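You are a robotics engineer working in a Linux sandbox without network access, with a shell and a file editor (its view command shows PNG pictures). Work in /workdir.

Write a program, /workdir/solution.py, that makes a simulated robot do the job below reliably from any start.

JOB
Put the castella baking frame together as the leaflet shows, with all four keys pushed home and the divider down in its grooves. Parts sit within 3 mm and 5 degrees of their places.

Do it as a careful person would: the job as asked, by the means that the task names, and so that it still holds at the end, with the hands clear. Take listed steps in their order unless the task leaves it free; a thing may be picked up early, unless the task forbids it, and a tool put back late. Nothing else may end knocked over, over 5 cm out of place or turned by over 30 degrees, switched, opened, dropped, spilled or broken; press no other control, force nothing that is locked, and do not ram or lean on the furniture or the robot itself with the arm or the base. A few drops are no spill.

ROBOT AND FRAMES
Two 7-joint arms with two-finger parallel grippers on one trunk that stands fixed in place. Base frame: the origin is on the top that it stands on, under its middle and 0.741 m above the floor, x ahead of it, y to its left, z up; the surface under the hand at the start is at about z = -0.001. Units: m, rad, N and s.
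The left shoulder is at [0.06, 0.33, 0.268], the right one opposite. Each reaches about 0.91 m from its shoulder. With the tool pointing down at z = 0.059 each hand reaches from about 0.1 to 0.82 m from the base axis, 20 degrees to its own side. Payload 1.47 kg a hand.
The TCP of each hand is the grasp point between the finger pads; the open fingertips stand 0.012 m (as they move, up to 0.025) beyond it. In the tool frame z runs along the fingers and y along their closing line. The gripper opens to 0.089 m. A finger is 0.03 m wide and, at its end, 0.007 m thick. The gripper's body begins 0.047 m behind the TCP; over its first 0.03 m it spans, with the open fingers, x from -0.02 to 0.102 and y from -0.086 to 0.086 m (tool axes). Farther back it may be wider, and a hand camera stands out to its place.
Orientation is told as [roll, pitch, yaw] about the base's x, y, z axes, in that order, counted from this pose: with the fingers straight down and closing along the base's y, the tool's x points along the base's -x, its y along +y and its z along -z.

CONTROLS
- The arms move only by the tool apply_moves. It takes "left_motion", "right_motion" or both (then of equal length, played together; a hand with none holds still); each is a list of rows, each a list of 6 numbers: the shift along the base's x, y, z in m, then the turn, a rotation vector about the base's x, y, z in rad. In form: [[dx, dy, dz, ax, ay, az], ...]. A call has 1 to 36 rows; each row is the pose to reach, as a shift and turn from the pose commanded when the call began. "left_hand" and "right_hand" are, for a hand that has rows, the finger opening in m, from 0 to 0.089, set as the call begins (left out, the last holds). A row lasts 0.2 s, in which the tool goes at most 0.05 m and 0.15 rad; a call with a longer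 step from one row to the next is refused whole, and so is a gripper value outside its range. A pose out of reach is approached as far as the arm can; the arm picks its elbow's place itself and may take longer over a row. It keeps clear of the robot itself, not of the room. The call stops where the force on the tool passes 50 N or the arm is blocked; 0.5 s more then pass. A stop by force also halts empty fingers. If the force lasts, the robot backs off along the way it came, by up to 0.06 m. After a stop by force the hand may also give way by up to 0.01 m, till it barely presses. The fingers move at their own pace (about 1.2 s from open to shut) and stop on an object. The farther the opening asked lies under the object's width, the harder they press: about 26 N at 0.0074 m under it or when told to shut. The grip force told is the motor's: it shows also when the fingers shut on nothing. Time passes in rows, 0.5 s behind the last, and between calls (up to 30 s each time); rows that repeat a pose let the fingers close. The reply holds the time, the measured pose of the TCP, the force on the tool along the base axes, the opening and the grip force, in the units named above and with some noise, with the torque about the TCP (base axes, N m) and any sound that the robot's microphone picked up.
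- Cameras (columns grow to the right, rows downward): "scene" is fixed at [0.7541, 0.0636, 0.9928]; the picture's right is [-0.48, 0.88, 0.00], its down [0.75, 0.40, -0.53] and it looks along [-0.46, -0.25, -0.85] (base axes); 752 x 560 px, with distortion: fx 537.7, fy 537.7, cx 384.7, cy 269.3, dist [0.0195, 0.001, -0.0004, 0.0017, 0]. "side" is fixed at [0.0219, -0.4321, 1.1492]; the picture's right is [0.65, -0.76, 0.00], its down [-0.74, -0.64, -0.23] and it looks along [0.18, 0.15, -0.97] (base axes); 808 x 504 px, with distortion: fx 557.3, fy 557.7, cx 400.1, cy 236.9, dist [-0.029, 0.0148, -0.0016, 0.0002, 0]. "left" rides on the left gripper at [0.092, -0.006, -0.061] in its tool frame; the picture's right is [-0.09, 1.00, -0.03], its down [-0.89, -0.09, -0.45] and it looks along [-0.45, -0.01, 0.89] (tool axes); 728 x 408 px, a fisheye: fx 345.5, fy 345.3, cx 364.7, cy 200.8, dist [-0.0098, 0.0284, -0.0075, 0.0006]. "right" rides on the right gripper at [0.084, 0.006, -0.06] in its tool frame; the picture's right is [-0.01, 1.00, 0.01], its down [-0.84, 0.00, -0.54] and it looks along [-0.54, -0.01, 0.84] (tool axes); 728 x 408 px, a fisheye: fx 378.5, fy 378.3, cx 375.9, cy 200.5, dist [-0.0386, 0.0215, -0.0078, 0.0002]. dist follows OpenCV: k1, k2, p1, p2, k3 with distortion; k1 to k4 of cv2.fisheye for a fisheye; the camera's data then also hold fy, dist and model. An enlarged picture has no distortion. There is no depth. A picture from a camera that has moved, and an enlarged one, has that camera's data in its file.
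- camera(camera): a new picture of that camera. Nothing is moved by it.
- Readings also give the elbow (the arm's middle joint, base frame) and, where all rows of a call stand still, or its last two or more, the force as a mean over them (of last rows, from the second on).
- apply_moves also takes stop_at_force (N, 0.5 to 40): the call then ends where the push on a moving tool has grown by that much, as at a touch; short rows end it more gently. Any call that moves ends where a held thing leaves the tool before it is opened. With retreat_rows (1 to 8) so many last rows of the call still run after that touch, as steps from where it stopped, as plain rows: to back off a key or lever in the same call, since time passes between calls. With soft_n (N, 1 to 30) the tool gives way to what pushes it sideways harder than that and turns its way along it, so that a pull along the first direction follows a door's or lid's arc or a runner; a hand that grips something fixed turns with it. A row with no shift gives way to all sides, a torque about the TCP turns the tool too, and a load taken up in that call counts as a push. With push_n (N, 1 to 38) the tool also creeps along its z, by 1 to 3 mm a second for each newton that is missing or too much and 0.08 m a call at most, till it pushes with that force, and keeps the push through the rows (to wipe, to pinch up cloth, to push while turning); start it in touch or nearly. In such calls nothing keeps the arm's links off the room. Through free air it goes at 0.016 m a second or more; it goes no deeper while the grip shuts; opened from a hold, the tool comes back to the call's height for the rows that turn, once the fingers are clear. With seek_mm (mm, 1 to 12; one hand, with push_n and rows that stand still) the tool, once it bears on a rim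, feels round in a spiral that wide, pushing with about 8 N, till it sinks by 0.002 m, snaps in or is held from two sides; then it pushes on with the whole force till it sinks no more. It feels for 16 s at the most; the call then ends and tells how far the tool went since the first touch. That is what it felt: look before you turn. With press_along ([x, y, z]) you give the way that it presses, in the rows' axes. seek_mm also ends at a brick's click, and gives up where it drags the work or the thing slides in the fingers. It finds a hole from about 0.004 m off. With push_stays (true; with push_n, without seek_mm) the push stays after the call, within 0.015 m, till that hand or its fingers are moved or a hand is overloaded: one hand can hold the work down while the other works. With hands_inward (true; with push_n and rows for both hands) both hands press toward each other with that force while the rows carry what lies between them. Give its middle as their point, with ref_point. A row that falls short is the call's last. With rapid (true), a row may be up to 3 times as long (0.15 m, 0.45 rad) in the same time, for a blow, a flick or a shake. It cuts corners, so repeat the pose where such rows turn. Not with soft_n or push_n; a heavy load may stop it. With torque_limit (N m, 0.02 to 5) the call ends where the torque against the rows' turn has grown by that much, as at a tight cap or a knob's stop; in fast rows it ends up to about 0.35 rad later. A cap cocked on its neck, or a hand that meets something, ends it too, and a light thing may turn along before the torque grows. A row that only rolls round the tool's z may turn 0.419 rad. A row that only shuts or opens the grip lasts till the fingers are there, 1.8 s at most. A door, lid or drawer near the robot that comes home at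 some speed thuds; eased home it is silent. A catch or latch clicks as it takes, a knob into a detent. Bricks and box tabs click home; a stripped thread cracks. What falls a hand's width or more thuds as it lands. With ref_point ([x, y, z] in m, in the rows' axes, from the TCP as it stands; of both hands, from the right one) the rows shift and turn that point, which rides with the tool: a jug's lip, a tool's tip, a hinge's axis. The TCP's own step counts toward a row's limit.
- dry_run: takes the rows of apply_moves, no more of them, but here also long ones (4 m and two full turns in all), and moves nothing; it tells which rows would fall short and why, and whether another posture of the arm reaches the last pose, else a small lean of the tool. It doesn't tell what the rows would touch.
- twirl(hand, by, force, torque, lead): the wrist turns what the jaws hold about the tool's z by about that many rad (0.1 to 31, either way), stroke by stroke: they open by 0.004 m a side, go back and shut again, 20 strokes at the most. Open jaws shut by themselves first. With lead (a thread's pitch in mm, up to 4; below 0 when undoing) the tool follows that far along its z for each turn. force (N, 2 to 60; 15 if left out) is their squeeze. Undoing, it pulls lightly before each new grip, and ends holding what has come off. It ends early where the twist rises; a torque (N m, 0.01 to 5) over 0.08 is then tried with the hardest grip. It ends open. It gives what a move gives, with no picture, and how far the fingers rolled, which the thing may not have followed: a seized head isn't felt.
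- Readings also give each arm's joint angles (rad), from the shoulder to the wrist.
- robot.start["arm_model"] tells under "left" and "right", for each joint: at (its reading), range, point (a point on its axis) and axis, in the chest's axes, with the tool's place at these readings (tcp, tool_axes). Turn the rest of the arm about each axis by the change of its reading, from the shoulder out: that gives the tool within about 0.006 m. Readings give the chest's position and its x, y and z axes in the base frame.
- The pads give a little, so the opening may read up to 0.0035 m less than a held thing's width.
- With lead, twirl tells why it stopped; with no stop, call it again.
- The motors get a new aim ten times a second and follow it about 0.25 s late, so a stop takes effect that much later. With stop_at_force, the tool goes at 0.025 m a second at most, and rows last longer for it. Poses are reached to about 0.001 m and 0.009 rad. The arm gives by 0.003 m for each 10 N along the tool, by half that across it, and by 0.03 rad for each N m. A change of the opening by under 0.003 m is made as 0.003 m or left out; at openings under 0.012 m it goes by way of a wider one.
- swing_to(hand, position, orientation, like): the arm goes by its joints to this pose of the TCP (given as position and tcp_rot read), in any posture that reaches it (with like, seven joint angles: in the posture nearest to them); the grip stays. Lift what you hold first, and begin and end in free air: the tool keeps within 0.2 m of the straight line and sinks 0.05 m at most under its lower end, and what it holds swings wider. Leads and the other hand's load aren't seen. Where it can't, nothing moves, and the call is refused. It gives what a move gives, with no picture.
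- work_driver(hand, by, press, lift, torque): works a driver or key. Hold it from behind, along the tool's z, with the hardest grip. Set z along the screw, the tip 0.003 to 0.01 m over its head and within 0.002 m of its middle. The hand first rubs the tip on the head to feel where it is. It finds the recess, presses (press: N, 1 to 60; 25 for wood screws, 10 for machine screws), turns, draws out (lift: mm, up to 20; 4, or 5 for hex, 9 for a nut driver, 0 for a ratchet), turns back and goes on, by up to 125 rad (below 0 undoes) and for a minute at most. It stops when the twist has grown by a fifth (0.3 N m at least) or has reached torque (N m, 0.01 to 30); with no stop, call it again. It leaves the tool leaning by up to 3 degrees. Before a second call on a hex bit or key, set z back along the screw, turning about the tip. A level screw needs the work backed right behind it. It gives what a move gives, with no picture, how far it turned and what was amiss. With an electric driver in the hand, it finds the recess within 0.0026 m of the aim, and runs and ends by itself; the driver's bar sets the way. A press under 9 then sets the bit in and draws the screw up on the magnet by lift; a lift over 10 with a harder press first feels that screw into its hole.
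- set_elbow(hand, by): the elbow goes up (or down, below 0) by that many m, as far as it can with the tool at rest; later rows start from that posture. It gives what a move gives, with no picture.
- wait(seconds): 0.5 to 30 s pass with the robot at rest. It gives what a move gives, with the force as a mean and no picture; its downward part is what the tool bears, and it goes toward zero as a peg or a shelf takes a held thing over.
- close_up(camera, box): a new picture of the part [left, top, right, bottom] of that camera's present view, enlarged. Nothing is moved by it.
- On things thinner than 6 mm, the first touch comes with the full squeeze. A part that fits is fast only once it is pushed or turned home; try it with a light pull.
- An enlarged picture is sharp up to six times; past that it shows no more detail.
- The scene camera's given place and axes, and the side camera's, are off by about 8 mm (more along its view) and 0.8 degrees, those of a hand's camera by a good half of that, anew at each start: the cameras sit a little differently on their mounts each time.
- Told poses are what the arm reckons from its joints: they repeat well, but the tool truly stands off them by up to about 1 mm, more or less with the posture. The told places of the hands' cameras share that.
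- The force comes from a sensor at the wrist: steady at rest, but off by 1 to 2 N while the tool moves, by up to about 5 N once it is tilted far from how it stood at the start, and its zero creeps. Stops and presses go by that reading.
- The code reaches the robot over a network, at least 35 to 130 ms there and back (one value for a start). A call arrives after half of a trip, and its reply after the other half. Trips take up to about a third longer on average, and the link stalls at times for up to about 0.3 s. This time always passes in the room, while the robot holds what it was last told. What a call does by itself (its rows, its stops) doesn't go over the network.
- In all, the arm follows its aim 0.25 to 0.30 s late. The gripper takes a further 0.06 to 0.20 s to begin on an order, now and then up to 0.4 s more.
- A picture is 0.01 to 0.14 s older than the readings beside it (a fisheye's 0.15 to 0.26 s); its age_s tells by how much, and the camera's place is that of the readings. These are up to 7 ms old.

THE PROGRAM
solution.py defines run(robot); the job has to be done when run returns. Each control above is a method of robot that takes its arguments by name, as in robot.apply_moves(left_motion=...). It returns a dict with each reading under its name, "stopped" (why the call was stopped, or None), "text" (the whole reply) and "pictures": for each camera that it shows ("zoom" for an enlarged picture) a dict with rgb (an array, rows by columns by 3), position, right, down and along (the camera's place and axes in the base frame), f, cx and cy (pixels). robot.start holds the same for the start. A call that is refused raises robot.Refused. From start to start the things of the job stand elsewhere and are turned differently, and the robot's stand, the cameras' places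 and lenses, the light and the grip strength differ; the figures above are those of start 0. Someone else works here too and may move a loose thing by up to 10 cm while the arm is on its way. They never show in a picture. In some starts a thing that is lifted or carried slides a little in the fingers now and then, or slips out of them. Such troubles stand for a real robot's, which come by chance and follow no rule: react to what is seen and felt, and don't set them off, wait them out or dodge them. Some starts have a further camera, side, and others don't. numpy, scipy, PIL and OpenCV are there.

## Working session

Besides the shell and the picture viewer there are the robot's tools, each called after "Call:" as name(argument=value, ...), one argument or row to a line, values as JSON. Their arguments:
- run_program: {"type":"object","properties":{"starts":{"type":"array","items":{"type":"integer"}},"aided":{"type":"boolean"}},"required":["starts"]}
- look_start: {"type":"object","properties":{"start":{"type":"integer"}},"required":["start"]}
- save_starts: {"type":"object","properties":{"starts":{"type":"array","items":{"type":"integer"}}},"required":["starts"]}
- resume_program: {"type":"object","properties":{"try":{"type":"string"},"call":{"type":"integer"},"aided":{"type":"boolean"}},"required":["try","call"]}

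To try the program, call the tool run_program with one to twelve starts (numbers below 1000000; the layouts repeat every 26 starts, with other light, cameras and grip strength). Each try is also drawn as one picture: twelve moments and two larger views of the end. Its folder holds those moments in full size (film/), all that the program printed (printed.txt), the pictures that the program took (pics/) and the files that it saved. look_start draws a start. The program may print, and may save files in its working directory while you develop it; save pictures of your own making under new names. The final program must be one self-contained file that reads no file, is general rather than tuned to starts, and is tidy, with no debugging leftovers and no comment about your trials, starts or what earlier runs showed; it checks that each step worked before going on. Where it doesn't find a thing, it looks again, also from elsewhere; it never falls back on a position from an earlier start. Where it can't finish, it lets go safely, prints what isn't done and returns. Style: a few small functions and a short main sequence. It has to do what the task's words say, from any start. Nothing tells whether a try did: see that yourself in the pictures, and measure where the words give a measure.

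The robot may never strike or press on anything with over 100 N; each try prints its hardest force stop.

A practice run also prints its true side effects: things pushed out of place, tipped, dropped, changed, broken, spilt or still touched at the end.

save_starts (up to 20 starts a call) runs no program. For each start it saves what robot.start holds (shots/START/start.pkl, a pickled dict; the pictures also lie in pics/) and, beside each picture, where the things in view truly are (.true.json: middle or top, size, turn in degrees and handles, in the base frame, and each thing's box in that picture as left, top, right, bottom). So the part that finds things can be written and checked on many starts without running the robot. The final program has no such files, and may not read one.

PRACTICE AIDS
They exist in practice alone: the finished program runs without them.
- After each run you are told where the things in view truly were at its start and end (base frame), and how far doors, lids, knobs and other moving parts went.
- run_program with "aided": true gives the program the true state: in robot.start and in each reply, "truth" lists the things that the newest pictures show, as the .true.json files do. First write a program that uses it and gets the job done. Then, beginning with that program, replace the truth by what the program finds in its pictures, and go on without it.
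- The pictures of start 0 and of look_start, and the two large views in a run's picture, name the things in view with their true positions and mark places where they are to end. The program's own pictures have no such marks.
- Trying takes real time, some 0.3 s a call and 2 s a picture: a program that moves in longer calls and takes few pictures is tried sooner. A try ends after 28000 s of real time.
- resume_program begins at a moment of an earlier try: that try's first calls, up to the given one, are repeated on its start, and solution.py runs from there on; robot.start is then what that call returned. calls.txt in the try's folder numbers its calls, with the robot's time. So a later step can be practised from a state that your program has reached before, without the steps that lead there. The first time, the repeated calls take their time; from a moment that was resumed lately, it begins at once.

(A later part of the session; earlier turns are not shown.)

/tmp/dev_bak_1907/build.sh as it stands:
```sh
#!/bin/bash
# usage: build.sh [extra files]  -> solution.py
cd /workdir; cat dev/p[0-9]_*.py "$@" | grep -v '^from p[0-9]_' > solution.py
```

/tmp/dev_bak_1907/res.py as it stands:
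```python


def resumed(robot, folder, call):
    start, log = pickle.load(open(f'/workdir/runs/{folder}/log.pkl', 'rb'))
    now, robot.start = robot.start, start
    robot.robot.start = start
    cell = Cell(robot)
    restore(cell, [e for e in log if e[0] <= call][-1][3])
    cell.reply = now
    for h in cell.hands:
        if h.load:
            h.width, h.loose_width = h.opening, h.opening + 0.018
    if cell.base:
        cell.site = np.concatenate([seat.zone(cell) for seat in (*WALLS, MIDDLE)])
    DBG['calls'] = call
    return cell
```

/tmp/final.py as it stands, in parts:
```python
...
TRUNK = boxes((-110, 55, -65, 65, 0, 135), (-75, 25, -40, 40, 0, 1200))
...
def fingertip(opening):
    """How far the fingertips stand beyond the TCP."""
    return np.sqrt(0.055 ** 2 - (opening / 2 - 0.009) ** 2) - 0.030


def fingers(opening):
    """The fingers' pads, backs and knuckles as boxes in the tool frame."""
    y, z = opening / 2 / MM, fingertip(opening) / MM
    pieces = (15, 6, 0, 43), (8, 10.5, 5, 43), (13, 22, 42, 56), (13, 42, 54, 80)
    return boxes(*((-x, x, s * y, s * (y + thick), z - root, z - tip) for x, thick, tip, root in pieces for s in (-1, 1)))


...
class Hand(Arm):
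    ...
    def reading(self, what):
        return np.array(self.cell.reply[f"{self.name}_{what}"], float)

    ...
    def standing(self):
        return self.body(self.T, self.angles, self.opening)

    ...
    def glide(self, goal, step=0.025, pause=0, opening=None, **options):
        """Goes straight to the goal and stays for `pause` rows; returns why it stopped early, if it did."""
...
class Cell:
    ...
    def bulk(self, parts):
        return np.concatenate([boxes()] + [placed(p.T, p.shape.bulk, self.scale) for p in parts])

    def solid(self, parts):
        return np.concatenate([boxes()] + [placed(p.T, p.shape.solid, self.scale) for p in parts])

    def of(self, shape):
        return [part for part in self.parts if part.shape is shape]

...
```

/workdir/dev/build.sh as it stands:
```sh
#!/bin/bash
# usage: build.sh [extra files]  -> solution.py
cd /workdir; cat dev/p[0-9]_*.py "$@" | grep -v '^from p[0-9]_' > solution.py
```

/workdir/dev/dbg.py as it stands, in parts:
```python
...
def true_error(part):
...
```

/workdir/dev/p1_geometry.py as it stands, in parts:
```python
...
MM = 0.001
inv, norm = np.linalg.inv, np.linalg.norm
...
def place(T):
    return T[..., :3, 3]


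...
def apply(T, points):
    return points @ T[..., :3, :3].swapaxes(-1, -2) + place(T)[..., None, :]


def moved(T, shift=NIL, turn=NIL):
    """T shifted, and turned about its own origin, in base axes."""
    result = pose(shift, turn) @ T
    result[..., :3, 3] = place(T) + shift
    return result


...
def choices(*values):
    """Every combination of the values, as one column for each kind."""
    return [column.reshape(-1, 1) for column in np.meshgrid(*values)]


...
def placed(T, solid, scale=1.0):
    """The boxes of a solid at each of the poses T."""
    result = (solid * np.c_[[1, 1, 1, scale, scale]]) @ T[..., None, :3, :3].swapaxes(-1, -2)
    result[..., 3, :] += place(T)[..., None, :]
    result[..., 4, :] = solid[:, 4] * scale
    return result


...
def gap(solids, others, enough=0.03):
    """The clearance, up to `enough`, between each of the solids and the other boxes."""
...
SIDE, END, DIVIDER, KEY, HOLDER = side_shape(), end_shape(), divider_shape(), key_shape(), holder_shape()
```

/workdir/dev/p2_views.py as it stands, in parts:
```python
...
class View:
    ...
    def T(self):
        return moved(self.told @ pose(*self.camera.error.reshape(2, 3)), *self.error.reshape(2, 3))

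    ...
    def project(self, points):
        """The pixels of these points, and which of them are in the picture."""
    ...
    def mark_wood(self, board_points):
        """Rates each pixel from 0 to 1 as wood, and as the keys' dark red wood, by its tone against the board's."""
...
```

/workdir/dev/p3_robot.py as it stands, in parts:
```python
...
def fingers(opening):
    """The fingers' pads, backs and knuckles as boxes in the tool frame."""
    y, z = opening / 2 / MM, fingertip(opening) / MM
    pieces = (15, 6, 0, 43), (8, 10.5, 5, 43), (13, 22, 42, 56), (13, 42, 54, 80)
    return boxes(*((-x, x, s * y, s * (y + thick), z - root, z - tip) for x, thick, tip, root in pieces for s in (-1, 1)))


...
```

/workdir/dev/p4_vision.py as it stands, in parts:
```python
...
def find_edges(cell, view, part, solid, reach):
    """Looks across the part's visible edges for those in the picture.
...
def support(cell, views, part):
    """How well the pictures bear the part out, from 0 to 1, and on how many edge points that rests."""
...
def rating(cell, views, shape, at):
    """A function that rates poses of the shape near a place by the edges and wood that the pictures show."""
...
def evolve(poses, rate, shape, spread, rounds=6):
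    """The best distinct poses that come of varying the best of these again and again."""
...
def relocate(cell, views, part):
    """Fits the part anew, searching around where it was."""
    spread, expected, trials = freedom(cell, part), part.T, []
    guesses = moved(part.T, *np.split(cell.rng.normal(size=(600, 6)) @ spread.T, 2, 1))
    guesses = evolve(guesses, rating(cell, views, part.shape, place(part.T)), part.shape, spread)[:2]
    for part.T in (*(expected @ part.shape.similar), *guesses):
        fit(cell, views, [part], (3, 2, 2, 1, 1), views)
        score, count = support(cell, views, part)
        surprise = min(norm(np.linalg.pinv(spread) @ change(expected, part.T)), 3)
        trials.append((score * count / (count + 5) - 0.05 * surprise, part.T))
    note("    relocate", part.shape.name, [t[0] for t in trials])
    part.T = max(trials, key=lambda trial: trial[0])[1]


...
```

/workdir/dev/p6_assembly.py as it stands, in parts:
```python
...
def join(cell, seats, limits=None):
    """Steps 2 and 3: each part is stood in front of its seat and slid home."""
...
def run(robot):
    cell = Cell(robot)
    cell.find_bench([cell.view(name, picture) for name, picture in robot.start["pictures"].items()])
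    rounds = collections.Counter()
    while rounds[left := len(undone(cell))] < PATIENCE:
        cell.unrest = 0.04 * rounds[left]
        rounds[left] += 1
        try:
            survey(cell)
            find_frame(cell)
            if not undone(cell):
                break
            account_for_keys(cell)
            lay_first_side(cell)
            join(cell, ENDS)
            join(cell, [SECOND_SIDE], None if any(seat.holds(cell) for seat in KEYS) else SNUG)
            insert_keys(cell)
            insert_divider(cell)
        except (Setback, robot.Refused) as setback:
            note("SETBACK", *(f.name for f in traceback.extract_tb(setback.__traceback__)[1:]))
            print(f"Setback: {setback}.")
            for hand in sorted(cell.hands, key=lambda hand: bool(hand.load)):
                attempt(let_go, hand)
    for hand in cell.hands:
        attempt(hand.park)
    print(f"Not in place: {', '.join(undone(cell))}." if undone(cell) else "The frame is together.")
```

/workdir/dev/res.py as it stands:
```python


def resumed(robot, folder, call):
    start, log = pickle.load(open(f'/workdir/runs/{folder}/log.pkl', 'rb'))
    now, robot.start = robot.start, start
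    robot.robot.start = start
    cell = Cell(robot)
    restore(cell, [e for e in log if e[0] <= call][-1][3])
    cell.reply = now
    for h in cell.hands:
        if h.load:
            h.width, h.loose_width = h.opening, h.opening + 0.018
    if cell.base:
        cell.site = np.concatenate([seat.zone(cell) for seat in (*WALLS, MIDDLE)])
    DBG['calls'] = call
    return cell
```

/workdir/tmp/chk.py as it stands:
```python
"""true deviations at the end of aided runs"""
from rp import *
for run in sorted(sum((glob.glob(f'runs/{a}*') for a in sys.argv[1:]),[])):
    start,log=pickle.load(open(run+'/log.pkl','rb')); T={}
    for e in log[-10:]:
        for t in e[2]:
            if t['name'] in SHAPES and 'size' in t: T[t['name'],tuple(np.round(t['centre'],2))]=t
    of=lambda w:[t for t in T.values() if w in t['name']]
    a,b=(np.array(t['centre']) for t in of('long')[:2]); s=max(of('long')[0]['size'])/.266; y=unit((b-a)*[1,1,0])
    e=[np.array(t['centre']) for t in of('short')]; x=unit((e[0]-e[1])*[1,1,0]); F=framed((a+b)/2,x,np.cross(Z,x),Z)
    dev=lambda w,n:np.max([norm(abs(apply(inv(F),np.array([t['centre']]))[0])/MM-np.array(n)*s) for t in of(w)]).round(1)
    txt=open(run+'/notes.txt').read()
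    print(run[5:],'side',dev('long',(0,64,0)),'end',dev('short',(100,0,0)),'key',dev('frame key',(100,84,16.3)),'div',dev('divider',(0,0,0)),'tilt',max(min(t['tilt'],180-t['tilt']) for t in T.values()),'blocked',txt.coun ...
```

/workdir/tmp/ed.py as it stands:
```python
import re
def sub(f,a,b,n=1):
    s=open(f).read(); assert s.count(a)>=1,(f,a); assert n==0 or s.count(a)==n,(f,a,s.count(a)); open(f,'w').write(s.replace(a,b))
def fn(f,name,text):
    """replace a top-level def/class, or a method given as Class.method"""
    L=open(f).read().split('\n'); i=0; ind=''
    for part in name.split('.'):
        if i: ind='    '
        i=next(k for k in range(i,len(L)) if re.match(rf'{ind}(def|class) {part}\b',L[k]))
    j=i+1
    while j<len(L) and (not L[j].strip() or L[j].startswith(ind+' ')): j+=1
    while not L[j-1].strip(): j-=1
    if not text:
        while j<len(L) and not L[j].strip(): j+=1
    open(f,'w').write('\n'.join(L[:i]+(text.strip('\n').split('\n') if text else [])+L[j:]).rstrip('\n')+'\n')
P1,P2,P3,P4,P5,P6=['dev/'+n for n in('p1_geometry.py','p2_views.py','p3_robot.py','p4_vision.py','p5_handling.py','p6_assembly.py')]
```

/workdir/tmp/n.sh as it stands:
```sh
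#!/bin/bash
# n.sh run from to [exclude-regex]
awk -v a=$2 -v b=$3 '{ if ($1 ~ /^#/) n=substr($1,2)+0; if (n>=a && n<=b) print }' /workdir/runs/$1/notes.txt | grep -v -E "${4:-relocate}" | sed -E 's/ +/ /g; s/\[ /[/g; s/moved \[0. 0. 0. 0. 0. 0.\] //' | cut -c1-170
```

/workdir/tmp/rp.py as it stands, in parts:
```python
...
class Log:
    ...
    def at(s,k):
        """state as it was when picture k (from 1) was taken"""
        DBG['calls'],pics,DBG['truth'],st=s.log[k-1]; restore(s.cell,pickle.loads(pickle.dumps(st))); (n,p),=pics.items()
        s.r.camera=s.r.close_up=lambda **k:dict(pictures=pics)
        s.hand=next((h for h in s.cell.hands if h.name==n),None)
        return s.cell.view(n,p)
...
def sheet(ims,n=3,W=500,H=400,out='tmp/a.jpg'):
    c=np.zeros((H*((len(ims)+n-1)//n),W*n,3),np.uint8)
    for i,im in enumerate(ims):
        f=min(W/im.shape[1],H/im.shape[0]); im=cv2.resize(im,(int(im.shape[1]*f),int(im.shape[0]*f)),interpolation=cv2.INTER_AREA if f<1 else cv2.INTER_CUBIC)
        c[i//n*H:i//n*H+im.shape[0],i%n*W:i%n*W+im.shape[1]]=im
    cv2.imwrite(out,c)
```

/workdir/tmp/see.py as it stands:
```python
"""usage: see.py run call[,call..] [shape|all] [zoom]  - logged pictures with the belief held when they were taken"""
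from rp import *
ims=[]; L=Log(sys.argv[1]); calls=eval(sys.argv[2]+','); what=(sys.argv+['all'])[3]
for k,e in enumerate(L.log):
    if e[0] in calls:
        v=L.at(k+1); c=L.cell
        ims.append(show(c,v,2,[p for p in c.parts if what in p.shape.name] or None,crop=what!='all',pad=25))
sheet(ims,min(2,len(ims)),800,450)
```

```bash
cd /workdir; python tmp/chk.py 034; echo == 37; bash tmp/n.sh 034_start37 0 125 "relocate|short end|holder|divider|key|site" | cut -c1-140 | head -30; echo == 68; grep -B5 "SETBACK.*take$" runs/034_start68/notes.txt | grep -v -E "relocate|look" | sed -E 's/ +/ /g' | cut -c1-140
```

```text
034_start37 side 0.6 end 0.8 key 2.0 div 1.0 tilt 0 blocked 0 astray 0 setbacks 6 thud 0
034_start46 side 0.8 end 0.1 key 2.1 div 0.0 tilt 0 blocked 0 astray 0 setbacks 0 thud 0
034_start47 side 0.9 end 0.5 key 1.5 div 1.0 tilt 0 blocked 0 astray 0 setbacks 0 thud 0
034_start48 side 1.3 end 0.6 key 2.2 div 1.0 tilt 0 blocked 0 astray 1 setbacks 8 thud 1
034_start49 side 0.4 end 0.7 key 1.8 div 0.7 tilt 0 blocked 0 astray 0 setbacks 2 thud 1
034_start51 side 1.0 end 0.3 key 1.7 div 0.7 tilt 0 blocked 0 astray 0 setbacks 0 thud 0
034_start52 side 0.6 end 0.3 key 1.7 div 0.7 tilt 0 blocked 0 astray 0 setbacks 0 thud 0
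034_start54 side 0.4 end 0.7 key 1.2 div 0.5 tilt 0 blocked 0 astray 0 setbacks 1 thud 0
034_start60 side 0.6 end 0.8 key 1.8 div 0.5 tilt 0 blocked 0 astray 0 setbacks 1 thud 0
034_start68 side 0.6 end 0.3 key 2.2 div 1.1 tilt 0 blocked 0 astray 0 setbacks 6 thud 0
== 37
#28 found long side [0.62 -0.17 0.04] [0. 0. 1.] 0.88
#47 lift long side right 2.09 0.0293 [0. 0. 0.03] [0. 0. -1.]
#50 look right 1 pic 21 view [0. 0. 0. 0. 0. 0.]
#50 long side moved [-0.4 0.8 0. 0. 0. -0.6] sup 1.00/79 err [-0.8 0.4 -0. -0.2 0. ]
#52 STOP apply_moves stopped in row 2 (right hand): the force on the tool changed by as much as was asked; the commanded pose now lies on th
#52 SETBACK lay_first_side fetch lift take_up take
Setback: the fingers met something beside the long side.
#78 look left 10 pic 31 view [0.02 0.01 0.03 -0.02 0.18 -0.01]
#78 long side sup 0.90/695 err [0.4 0.2 -0. -0.2 0. ]
#78 long side sup 0.90/867 err [-0.2 -0.5 -0. -0.2 0. ]
#78 lift long side right 2.09 0.0293 [0. 0. 0.03] [0. 0. -1.]
#80 look right 1 pic 32 view [0. 0. 0. 0. 0. 0.]
#80 long side moved [-0.7 1.1 0. 0. 0. 0.5] sup 1.00/79 err [-0.9 0.6 -0. -0.2 0. ]
#82 STOP apply_moves stopped in row 2 (right hand): the force on the tool changed by as much as was asked; the commanded pose now lies on th
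#82 SETBACK lay_first_side fetch lift take_up take
Setback: the fingers met something beside the long side.
#107 look left 10 pic 42 view [0.01 0.01 -0.04 -0.04 0.27 -0.3 ]
#107 long side sup 0.93/678 err [0.2 0.1 -0. -0.2 0. ]
#107 long side sup 0.89/796 err [-0.4 -0.5 -0. -0.2 0. ]
#107 lift long side right 2.41 0.0293 [-0.02 0. 0.03] [0. 0. -1.]
#109 look right 1 pic 43 view [0. 0. 0. 0. 0. 0.]
#109 long side moved [-0.4 0.1 0. 0. 0. -0.3] sup 0.94/85 err [-0.8 -0.4 -0. -0.2 0. ]
#111 STOP apply_moves stopped in row 2 (right hand): the force on the tool changed by as much as was asked; the commanded pose now lies on t
#111 SETBACK lay_first_side fetch lift take_up take
Setback: the fingers met something beside the long side.
== 68
#246 lift key right 3.88 0.0384 [0. 0.03 0.02] [ 0. -0.96 -0.3 ]
#250 key moved [0.8 0.1 0. 0. 0. 5.7] sup 0.93/99 err [ 0.8 -0.6 0. -32.5 90. ]
#252 STOP apply_moves stopped in row 2 (right hand): the force on the tool changed by as much as was asked; the commanded pose now lies on t
#252 SETBACK insert_keys fetch lift hand_over take_up take
--
#278 lift key right 3.99 0.0384 [0. 0.03 0.02] [ 0. -0.96 -0.3 ]
#282 key moved [ 1. 0.6 0. -0. -0. -2. ] sup 0.95/99 err [ 0.5 -0.3 0. -32.6 90. ]
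#284 STOP apply_moves stopped in row 1 (right hand): the force on the tool changed by as much as was asked; the commanded pose now lies on t
#284 SETBACK insert_keys fetch lift hand_over take_up take
--
#310 lift key right 3.89 0.0384 [0. 0.03 0.02] [ 0. -0.96 -0.3 ]
#314 key moved [0.9 0.2 0. 0. 0. 3. ] sup 0.95/97 err [ 0.7 -0.4 0. -32.5 90. ]
#316 STOP apply_moves stopped in row 1 (right hand): the force on the tool changed by as much as was asked; the commanded pose now lies on t
#316 SETBACK insert_keys fetch lift hand_over take_up take
--
#343 lift key right 3.92 0.0384 [0. 0.03 0.02] [ 0. -0.96 -0.3 ]
#347 key moved [0.8 0. 0. 0. 0. 0.2] sup 0.96/97 err [ 0.7 -0.6 0. -32.6 90. ]
#349 STOP apply_moves stopped in row 2 (right hand): the force on the tool changed by as much as was asked; the commanded pose now lies on t
#349 SETBACK insert_keys fetch lift hand_over take_up take
```

```bash
cd /workdir && echo == 48; grep -B5 "SETBACK" runs/034_start48/notes.txt | grep -v -E "relocate|look|^Setb" | sed -E 's/ +/ /g' | cut -c1-150 | head -44
```

```text
== 48
#43 found long side [0.41 0.32 0.05] [0. 0. 1.] 0.596
#43 SETBACK survey calibrate take_stock
--
#100 long side moved [-0.9 0.3 0. 0. 0. -0.6] sup 0.99/71 err [-0.7 -0.4 0.7 -0.5 0. ]
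#103 grip long side 0.018 0.018 [-0.3 0.3 0.1]
#104 SOUND heard: thud
#104 SETBACK lay_first_side set_down travel arrives glide take_reply check_load
#105 STOP apply_moves stopped in row 1 (left hand): the held thing left the tool; the commanded pose is now the measured one
#105 ASTRAY stopped in row 1 (left hand): the held thing left the tool; the commanded pose is now the measured one [ 0.76 0.15 0.07 2.02 -0.02 0.97 -1
#106 SETBACK survey overview scan aim_camera travel
--
#141 long side moved [ -0.2 2.8 -3.4 0.3 -2172.6 -2169.6] sup 0.83/31 err [ 0.2 -0.5 0.4 0. 45. ]
#146 long side moved [ -0.2 0.9 -0.7 6.8 -2223.1 -2215.1] sup 0.99/72 err [ 0.8 0.8 -0.4 0.2 45. ]
#146 SETBACK lay_first_side fetch lift hand_over take
--
#184 hand over [ 0.35 -0.01 0.08] [ 0. 0. -0.03] [0. 0. 1.]
#184 lift long side left 6.04 0.0878 [ 0.07 -0.01 0. ] [0. 1. 0.]
#188 long side moved [ -1. 0.5 0. -1650.3 2673.2 0. ] sup 0.88/115 err [-0.4 0. 0.8 -0.3 90. ]
#188 SETBACK lay_first_side fetch lift hand_over take_up take
--
#213 hand over [ 0.35 -0.01 0.08] [ 0.05 0. -0.03] [0. 0. 1.]
#213 lift long side right 5.38 0.0878 [-0.02 -0.01 0. ] [0. 1. 0.]
#216 long side moved [ 0.9 1.1 0. -1647.9 2674.7 0. ] sup 0.95/123 err [ 1.4 -0.2 0.8 -0.4 90. ]
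#216 SETBACK lay_first_side fetch lift hand_over take_up take
--
#243 hand over [ 0.35 -0.01 0.08] [ 0. 0. -0.03] [0. 0. 1.]
#243 lift long side left 5.98 0.0878 [ 0.07 -0.01 0. ] [0. 1. 0.]
#246 long side moved [ -0.6 -0.1 0. -1651.5 2672.5 0. ] sup 0.87/113 err [ 0.1 -0.2 0.8 -0.3 90. ]
#246 SETBACK lay_first_side fetch lift hand_over take_up take
--
#271 hand over [ 0.35 -0.01 0.08] [ 0.05 0. -0.03] [0. 0. 1.]
#271 lift long side right 5.41 0.0878 [-0.02 -0.01 0. ] [0. 1. 0.]
#274 long side moved [ 0.7 0.4 0. -1646.3 2675.7 0. ] sup 0.94/120 err [ 1.7 -0.2 0.8 -0.5 90. ]
#274 SETBACK lay_first_side fetch lift hand_over take_up take
```

```bash
cd /workdir && python tmp/see.py 034_start37 50,46 && cp tmp/a.jpg tmp/b.jpg && python tmp/see.py 034_start68 250,278 && python -c "
import cv2,numpy as np
cv2.imwrite('tmp/a.jpg',np.vstack([cv2.imread('tmp/b.jpg') if cv2.imread('tmp/b.jpg').shape[1]==1600 else np.hstack([cv2.imread('tmp/b.jpg')]*2),cv2.imread('tmp/a.jpg')]))"; sed -n '49,54p' runs/034_start37/calls.txt; sed -n '249,254p;282,286p' runs/034_start68/calls.txt; bash tmp/n.sh 034_start37 125 150 "relocate|short end|holder|divider|key|site" | cut -c1-140; bash tmp/n.sh 034_start68 370 395 "relocate|short end|holder|divider|side|site" | cut -c1-140 | tail -9
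```

```text
49 106.0 s swing_to
50 106.2 s camera
51 107.6 s apply_moves
52 109.3 s apply_moves
53 110.8 s apply_moves
54 114.5 s swing_to
249 496.6 s apply_moves
250 496.7 s camera
251 498.1 s apply_moves
252 499.7 s apply_moves
253 501.6 s apply_moves
254 503.5 s swing_to
282 557.9 s camera
283 559.3 s apply_moves
284 560.8 s apply_moves
285 562.7 s apply_moves
286 565.2 s swing_to
#135 look left 10 pic 53 view [0.03 0.01 0.03 0.04 0.12 0.22]
#135 long side sup 0.89/696 err [0.4 0.4 -0. -0.2 0. ]
#135 long side sup 0.89/871 err [-0.3 -0.4 -0. -0.2 0. ]
#135 lift long side right 2.4 0.0293 [-0.02 0. 0.03] [0. 0. -1.]
#137 look right 1 pic 54 view [0. 0. 0. 0. 0. 0.]
#137 long side moved [-0.9 0.1 0. 0. 0. -0.2] sup 1.00/72 err [-1.2 -0.3 -0. -0.2 0. ]
#140 grip long side 0.0182 0.0183 [0. 0.3 0.5]
#142 STOP swing_to stopped (right hand): the held thing left the tool; the commanded pose is now the measured one
#142 SETBACK lay_first_side set_down travel arrives swing take_reply check_load
Setback: a long side slipped out of the right hand.
#376 key 0.836 [-0. -0.03 1. ] [-0.2 -0.5 0.1 0.7 3. ]
#376 lift key left 2.33 0.031 [0. 0. 0.05] [0. 0. -1.]
#380 look left 1 pic 110 view [0. 0. 0. 0. 0. 0.]
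#380 key moved [0.3 0.1 0. -0. 0. 8.4] sup 0.95/59 err [0.2 -1.2 -0.1 0.4 0. ]
#383 grip key 0.0133 0.013 [0.5 0.2 0.6]
#389 look left 2 pic 112 view [-0.4 0.15 0.13 0.36 0.33 0.29]
#389 key moved [-0.1 -0.4 0.4 -4.1 -4. 4.6] sup 0.88/163 err [-0.7 -0.4 0.7 -0.1 0. ]
#389 aim True [0.23 0.58 -0.43 4.06 4. -5.8 ]
#393 pushed [0.48 -0.93 0.91 -2.17 -8.05 4.19] [-1.8 1.6 8.8]
```

View /workdir/tmp/a.jpg

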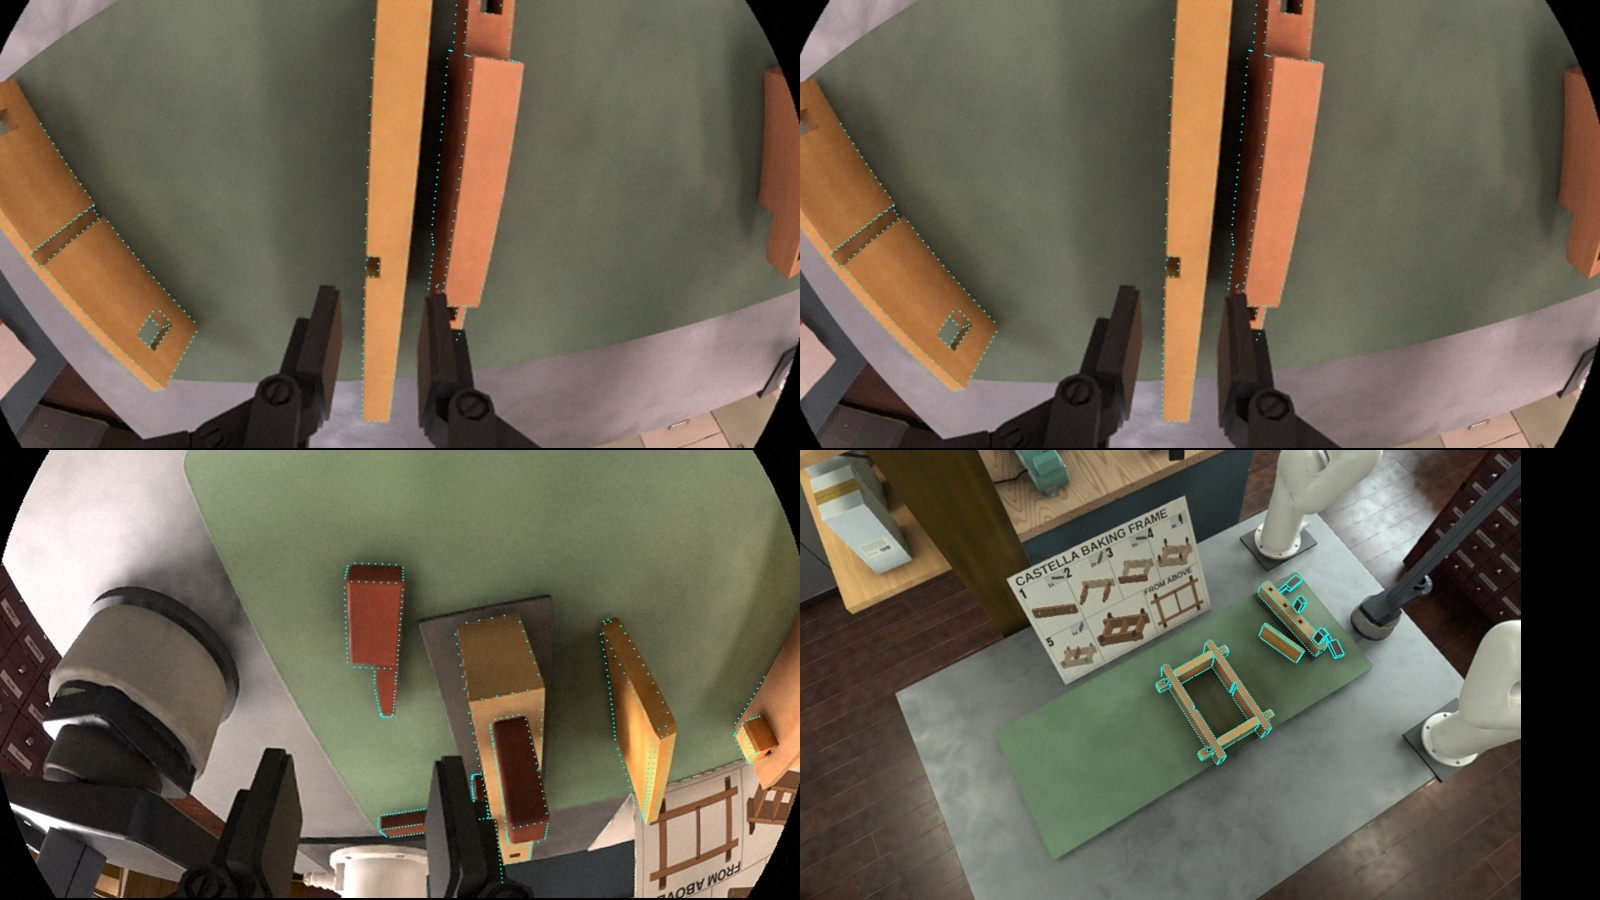

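```bash
cd /workdir && cat > dev/x9.py <<'E'


def _run(robot):
    run, call = ('034_start37', 51) if robot.start['t'] < 200 else ('034_start68', 251)
    cell = resumed(robot, run, call)
    hand = cell.hands[1]
    hand.aim = hand.T
    z0 = hand.T[2, 3]
    hand.glide(moved(hand.aim, -0.04 * Z), 0.0012, stop_at_force=3)
    print('sunk', (z0 - hand.T[2, 3]) / MM, hand.reading('ft_force'), hand.reading('wrist_torque'), hand.opening, cell.reply['stopped'])
    robot.camera(camera='right')
    B = hand.standing()
    print('trunk', (gap(B[:, None], TRUNK) / MM).round(), 'col', (gap(B[:, None], hand.column) / MM).round())
    for p in cell.parts:
        g = gap(B[:, None], cell.bulk([p]))
        if g.min() < 0.02:
            m, h = p.shape.bulk[0, 3:] * cell.scale
            C = apply(p.T, m + h * np.hstack(choices(*[(-1, 1)] * 3)))
            print(p.shape.name, true_error(p), (g / MM).round(1)[:10], *((apply(inv(hand.T), C[np.argsort(-C[:, 2])[:4]]) - fingertip(hand.opening) * Z) / MM).round(1))
E
dev/build.sh dev/dbg.py dev/res.py dev/x9.py
```

```text
(no output)
```

Call:
resume_program(
  try="034_start37",
  call=51,
  aided=true,
)

```text
start 37: the program ran to its end; ended at 112 s after 2 calls; force stops 0; side effects: castella end is still touched; picture: runs/035_start37/film.png
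truly, at the start (base frame, m): long frame side middle [0.62, -0.166, 0.042], turned -114.0 degrees; short frame end middle [0.32, -0.124, 0.042], turned 3.0 degrees; long frame side middle [0.852, -0.242, 0.042], turned 97.0 degrees; loaf divider middle [0.272, -0.139, 0.042], turned -8.0 degrees; frame key middle [0.17, -0.199, 0.057], turned -10.0 degrees; frame key middle [0.164, -0.14, 0.057], turned -12.0 degrees; short frame end middle [0.573, -0.184, 0.042], turned -23.0 degrees; frame key middle [0.177, -0.08, 0.057], turned -12.0 degrees; frame key middle [0.19, -0.019, 0.057], turned -12.0 degrees; leaflet middle [0.48, -0.421, 0.127], turned 170.0 degrees; key holder middle [0.169, -0.113, 0.031], turned -12.0 degrees
truly, at the end (base frame, m): long frame side middle [0.62, -0.166, 0.042], turned -114.0 degrees; short frame end middle [0.32, -0.124, 0.042], turned 3.0 degrees; long frame side middle [0.852, -0.242, 0.042], turned 97.0 degrees; loaf divider middle [0.272, -0.139, 0.042], turned -8.0 degrees; frame key middle [0.17, -0.199, 0.057], turned -10.0 degrees; frame key middle [0.164, -0.14, 0.057], turned -12.0 degrees; short frame end middle [0.573, -0.184, 0.042], turned -23.0 degrees; frame key middle [0.177, -0.08, 0.057], turned -12.0 degrees; frame key middle [0.19, -0.019, 0.057], turned -12.0 degrees; green prep board middle [0.531, -0.146, 0.0], turned 170.0 degrees; leaflet middle [0.48, -0.421, 0.127], turned 170.0 degrees
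truly, parts that move: bag sealer power button slides from 0 (shut) to 4 (open) mm: -0 at the start, -0 to -0 on the way, -0 at the end
sunk 14.299999999999994 [-0.5  0.2  0.8] [-0.02 -0.03  0.  ] 0.0294 stopped in row 16 (right hand): the force on the tool changed by as much as was asked; the commanded pose now lies on the row's line
trunk [30. 30. 30. 30. 30. 30. 30. 30. 30. 30. 30. 30. 30. 30. 30.] col [ 30.  30.  30.  30.  30.  30.  30.  30.  30.  30.  30.  30.  30.  30. -22.]
long side [-0.4 -0.4 -0.  -0.2  0. ] [ 5.  6.  5.  6. 30. 30. 30. 30. 30. 30.] [-134.6    8.7   -8.1] [136.3   8.7  -7.5] [136.3  -9.7  -7.6] [-134.6   -9.7   -8.1]
short end [-0.5 -0.1 -0.   0.1  0. ] [30.   5.8 30.   1.5 30.  30.  30.  30.  30.  30. ] [-19.5  45.6  -7.7] [92.5 43.2 -7.5] [92.1 24.9 -7.5] [-19.9  27.3  -7.7]
calls 53 pictures 1 real 97 cpu 0
```

Call:
resume_program(
  try="034_start68",
  call=251,
  aided=true,
)

```text
start 68: the program ran to its end; ended at 502 s after 2 calls; force stops 0; side effects: castella holder is still touched; picture: runs/036_start68/film.png
truly, at the start (base frame, m): long frame side middle [0.52, -0.057, 0.036], turned 64.0 degrees; short frame end middle [0.324, -0.081, 0.036], turned -149.0 degrees; long frame side middle [0.857, -0.136, 0.036], turned 73.0 degrees; loaf divider middle [0.258, -0.063, 0.036], turned -162.0 degrees; frame key middle [0.176, -0.196, 0.049], turned -4.0 degrees; frame key middle [0.173, -0.114, 0.05], turned -5.0 degrees; short frame end middle [0.707, -0.107, 0.036], turned -151.0 degrees; frame key middle [0.167, -0.071, 0.049], turned 11.0 degrees; frame key middle [0.184, -0.02, 0.05], turned 4.0 degrees; leaflet middle [0.539, -0.351, 0.125], turned 179.0 degrees; key holder middle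 [0.19, -0.107, 0.026], turned 4.0 degrees; green prep board middle [0.516, -0.07, -0.002], turned 179.0 degrees
truly, at the end (base frame, m): long frame side middle [0.418, -0.025, 0.036], turned -91.0 degrees; short frame end middle [0.48, 0.066, 0.036], turned 89.0 degrees; long frame side middle [0.538, -0.028, 0.036], turned 89.0 degrees; loaf divider middle [0.258, -0.063, 0.036], turned -162.0 degrees; frame key middle [0.132, -0.189, 0.011], turned -170.0 degrees; frame key middle [0.172, -0.114, 0.05], turned -5.0 degrees; short frame end middle [0.476, -0.119, 0.036], turned 89.0 degrees; frame key middle [0.134, -0.004, 0.01], turned 108.0 degrees; frame key middle [0.184, -0.02, 0.05], turned 4.0 degrees; key holder middle [0.19, -0.107, 0.026], turned 4.0 degrees; green prep board middle [0.516, -0.07, -0.002], turned 179.0 degrees
truly, parts that move: bag sealer power button slides from 0 (shut) to 4 (open) mm: -0 at the start, -0 to -0 on the way, -0 at the end
sunk 12.800000000000006 [-0.4  0.   1.3] [ 0.02 -0.07  0.01] 0.0384 stopped in row 13 (right hand): the force on the tool changed by as much as was asked; the commanded pose now lies on the row's line
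trunk [30. 30. 30. 30. 30. 30. 24. 30. 30. 30. 30. 30. 30. 30. 30.] col [ 30.  30.  30.  30.  30.  30.  30.  30.  30.  30.  30.  30.  30.  30. -13.]
key holder [-0.4 -0.5 -0.2 -0.3  0. ] [30.   6.6 30.   2.1 30.  30.  30.  30.  30.  30. ] [ 2.  31.8 -7.7] [-198.8  100.1   54.5] [-191.   125.1   52.2] [  9.8  56.9 -10. ]
key [ 0.1 -0.5  0.2  0.1  0. ] [30.  17.1 30.  12.6 30.   6.3 30.   8.2 25.9 30. ] [-34.9  61.2 -40.1] [-16.4  54.8 -45.8] [-20.3  42.4 -44.7] [-38.8  48.9 -38.9]
calls 253 pictures 1 real 576 cpu 1
```

```bash
cd /workdir && cat > tmp/e.py <<'E'
from ed import *
sub(P3,'(8, 10.5, 5, 43)','(8, 13.5, 5, 43)')
from rp import *
def draw(v,B,k,im):
    for b in B:
        s=np.hstack(choices(*[(-1,1)]*3)); C=b[3]+(s*b[4])@b[:3]
        for i in range(8):
            for j in range(i):
                if abs(s[i]-s[j]).sum()==2:
                    q=(v.project(np.linspace(C[i],C[j],8))[0]+.5)*k; cv2.polylines(im,[q.round().astype(np.int32)],False,(0,255,255),1,cv2.LINE_AA)
ims=[]
L=Log('034_start51'); ks=[k for k,e in enumerate(L.log,1) if any(h[0] is not None and e[3]['parts'][h[0]][0]=='key' for h in e[3]['hands'])]
for k in (ks[1]+2,ks[3]+2,ks[5]+2,ks[7]+2,ks[0]+2,ks[2]+2):
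    v=L.at(k); c=L.cell; h=min(c.hands,key=lambda h:min(norm(place(h.T)-place(p.T)-.1*Z) for p in c.of(KEY))); B=placed(h.T,fingers(h.opening))
    im=cv2.resize(v.lens['rgb'][...,::-1].copy(),None,fx=3,fy=3,interpolation=cv2.INTER_CUBIC); im=(255*(im/255.)**.6).astype(np.uint8); draw(v,B,3,im)
    q=v.project(B[:,3])[0]*3; a=(q.min(0)-150).clip(0).astype(int); b=(q.max(0)+150).astype(int); ims.append(im[a[1]:b[1],a[0]:b[0]])
sheet(ims,3,520,440)
E
PYTHONPATH=$PYTHONPATH:tmp python tmp/e.py
```

```text
(no output)
```

View /workdir/tmp/a.jpg

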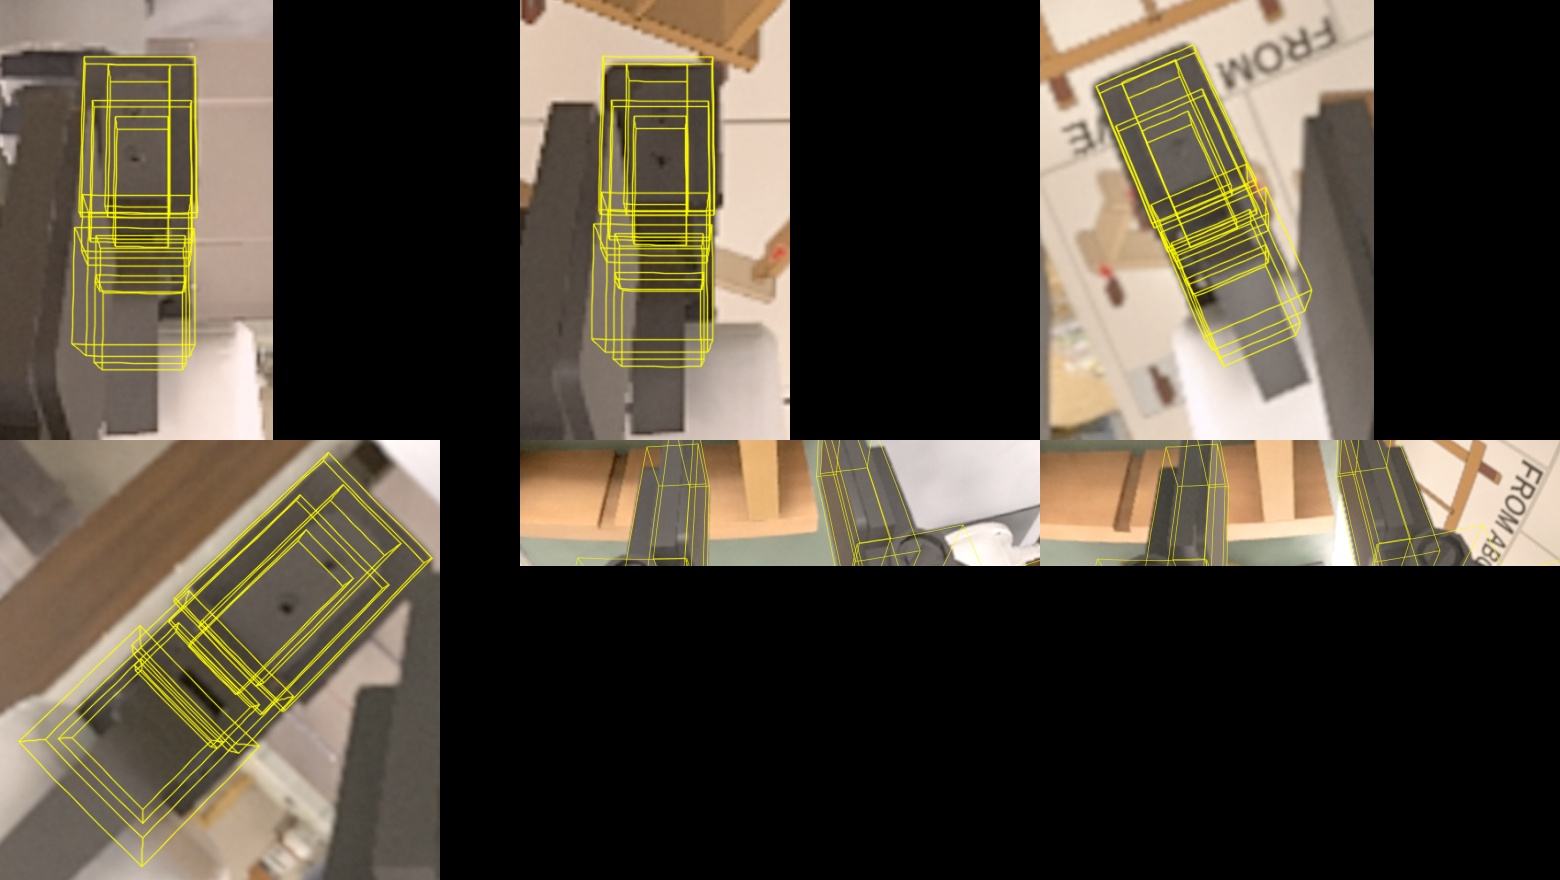

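```bash
cd /workdir && cat > tmp/e.py <<'E'
from ed import *
sub(P3,'(8, 13.5, 5, 43)','(11, 13.5, 5, 43)')
sub(P6,'cell.unrest = 0.04 * rounds[left]','cell.unrest = min(0.04 * rounds[left] ** 2, 0.8)')
sub(P4,'''    guesses = evolve(guesses, rating(cell, views, part.shape, place(part.T)), part.shape, spread)[:2]
    for part.T in (*(expected @ part.shape.similar), *guesses):
''','''    guesses = evolve(guesses, rating(cell, views, part.shape, place(part.T)), part.shape, spread)[:2]
    turned = expected @ KEY.similar[1:] if part.shape is KEY and not part.resting else ()
    for part.T in (expected, *turned, *guesses):
''')
E
PYTHONPATH=$PYTHONPATH:tmp python tmp/e.py
cat > tmp/gr.py <<'E'
from rp import *
def ev(cell,views,part,T):
    keep=part.T; part.T=T; solid=cell.solid(cell.parts); e=0; n=0
    for view in views:
        if found := find_edges(cell, view, part, solid, MM):
            index, _, _, miss, clear, grain = found
            w=np.minimum(MM / grain, 1) ** 2*(abs(part.shape.points[index,0])<.007)
            e+=w@(np.minimum(clear / 0.5, 1) * (abs(miss) < np.hypot(grain, 0.5 * MM))-.5); n+=w.sum()
    s=support(cell,views,part)[0]; part.T=keep
    return np.array([s,e])
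out=[]
for run in sorted(sum((glob.glob(f'runs/{a}*') for a in sys.argv[1:]),[])):
    L=Log(run[5:]); names=[list(e[1])[0] for e in L.log]
    for k in [k for k,n in enumerate(names) if n=='scene']:
        j=k+1+(names[k+1:k+2]==['side'])
        if j>=len(names): continue
        first=k<12; views=[L.at(i+1) for i in range(max(k-8,0),j)]
        nxt=next((i for i in range(j,len(names)) if L.log[i][3]['calibrated'] and len(L.log[i][3]['parts'])==10),None)
        if nxt is None or nxt>j+13: continue
        L.at(nxt+1); c=L.cell
        for v in views: c.mark_wood(v)
        for p in c.of(SIDE):
            if first or p.fallen:
                a,b=(ev(c,views,p,T) for T in p.T@SIDE.similar); out.append((p.fallen,round((a-b)[0],3),round((a-b)[1],1),run[5:],k,round(p.T[2,1])))
for f in (False,True):
    o=sorted([r for r in out if r[0]==f],key=lambda r:r[1]); print(f,len(o)); print(*[' '.join(map(str,r[1:])) for r in o[:14]],sep='; '); print('min ev',sorted(float(r[2]) for r in o)[:8])
E
PYTHONPATH=$PYTHONPATH:tmp python tmp/gr.py 026 027 029 033 034
```

```text
False 88
0.015 27.5 029_start58 10 0; 0.019 14.4 027_start25 10 0; 0.023 16.3 034_start51 10 0; 0.025 7.8 033_start29 10 0; 0.026 12.3 026_start23 10 0; 0.029 34.0 029_start84 10 0; 0.03 22.8 029_start50 10 0; 0.031 29.9 029_start110 10 0; 0.032 21.6 027_start28 10 0; 0.033 30.9 034_start47 10 0; 0.034 35.2 029_start32 10 0; 0.035 26.8 033_start44 10 0; 0.035 28.6 033_start58 10 0; 0.038 16.6 027_start34 10 0
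min ev [7.8, 12.3, 14.4, 16.3, 16.6, 17.7, 21.5, 21.6]
True 17
-0.02 -15.7 034_start48 81 -1; -0.012 -29.9 029_start58 99 -1; -0.0 -66.0 029_start58 79 1; 0.0 -19.8 029_start58 87 -1; 0.001 -33.1 034_start48 92 -1; 0.002 59.5 029_start58 53 -1; 0.002 -33.2 034_start48 59 -1; 0.004 46.9 034_start48 45 1; 0.004 18.8 034_start48 103 1; 0.005 -25.5 029_start58 105 -1; 0.006 -21.3 029_start58 93 -1; 0.006 -13.7 034_start48 70 -1; 0.011 -23.6 029_start58 111 -1; 0.012 -26.3 029_start58 129 -1
min ev [-66.0, -33.2, -33.1, -29.9, -26.3, -25.5, -23.6, -21.3]
```

```bash
cd /workdir && ls && ls dev tmp | head -100 && wc -l dev/p*.py && cat dev/build.sh dev/final.sh
```

```text
dev
pics
runs
shots
solution.py
start0
tmp
dev:
build.sh
dbg.py
final.sh
p1_geometry.py
p2_views.py
p3_robot.py
p4_vision.py
p5_handling.py
p6_assembly.py
res.py
x1.py
x2.py
x3.py
x4.py
x5.py
x6.py
x7.py
x8.py
x9.py
x_base.py

tmp:
a.jpg
a.png
all.sh
allc.sh
b.jpg
cal0.pkl
cal1.pkl
cal11.pkl
cal13.pkl
cal20.pkl
cal23.pkl
cal3.pkl
cal6.pkl
cal7.pkl
cal9.pkl
chk.py
col.py
cont.py
draw.py
drop.py
dry.py
e.py
ed.py
f1.txt
f2.txt
fake.py
fell.py
first.py
gr.py
k1.py
k2.py
k3.py
keys.py
lay.png
lay.py
lay2.png
lie.py
m0.jpg
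m12.jpg
m18.jpg
m24.jpg
m6.jpg
measure.py
mem.py
mont.py
mv.py
n.sh
o1.txt
o2.txt
off.py
pil.py
pil2.py
rp.py
sb.sh
see.py
st
t1.py
t2.py
t3.py
t4.py
t5.py
t6.py
tb.py
tile.py
w0.png
w1.png
w11.png
w14.png
w2.png
w3.png
w6.png
w7.png
why.py
why6.py
whyd.py
  268 dev/p1_geometry.py
  145 dev/p2_views.py
  395 dev/p3_robot.py
  424 dev/p4_vision.py
  315 dev/p5_handling.py
  372 dev/p6_assembly.py
 1919 total
#!/bin/bash
# usage: build.sh [extra files]  -> solution.py
cd /workdir; cat dev/p[0-9]_*.py "$@" | grep -v '^from p[0-9]_' > solution.py
#!/bin/bash
# the finished program: no notes, no development wrapper
cd /workdir; cat dev/p[0-9]_*.py | grep -v -E '^from p[0-9]_|^ *(note|record)\(|# debug$' > ${1:-solution.py}
python -m py_compile ${1:-solution.py} && grep -n -E 'note|record|debug|truth|true_error|traceback|DBG' ${1:-solution.py}; wc -l ${1:-solution.py}; rm -rf __pycache__
```

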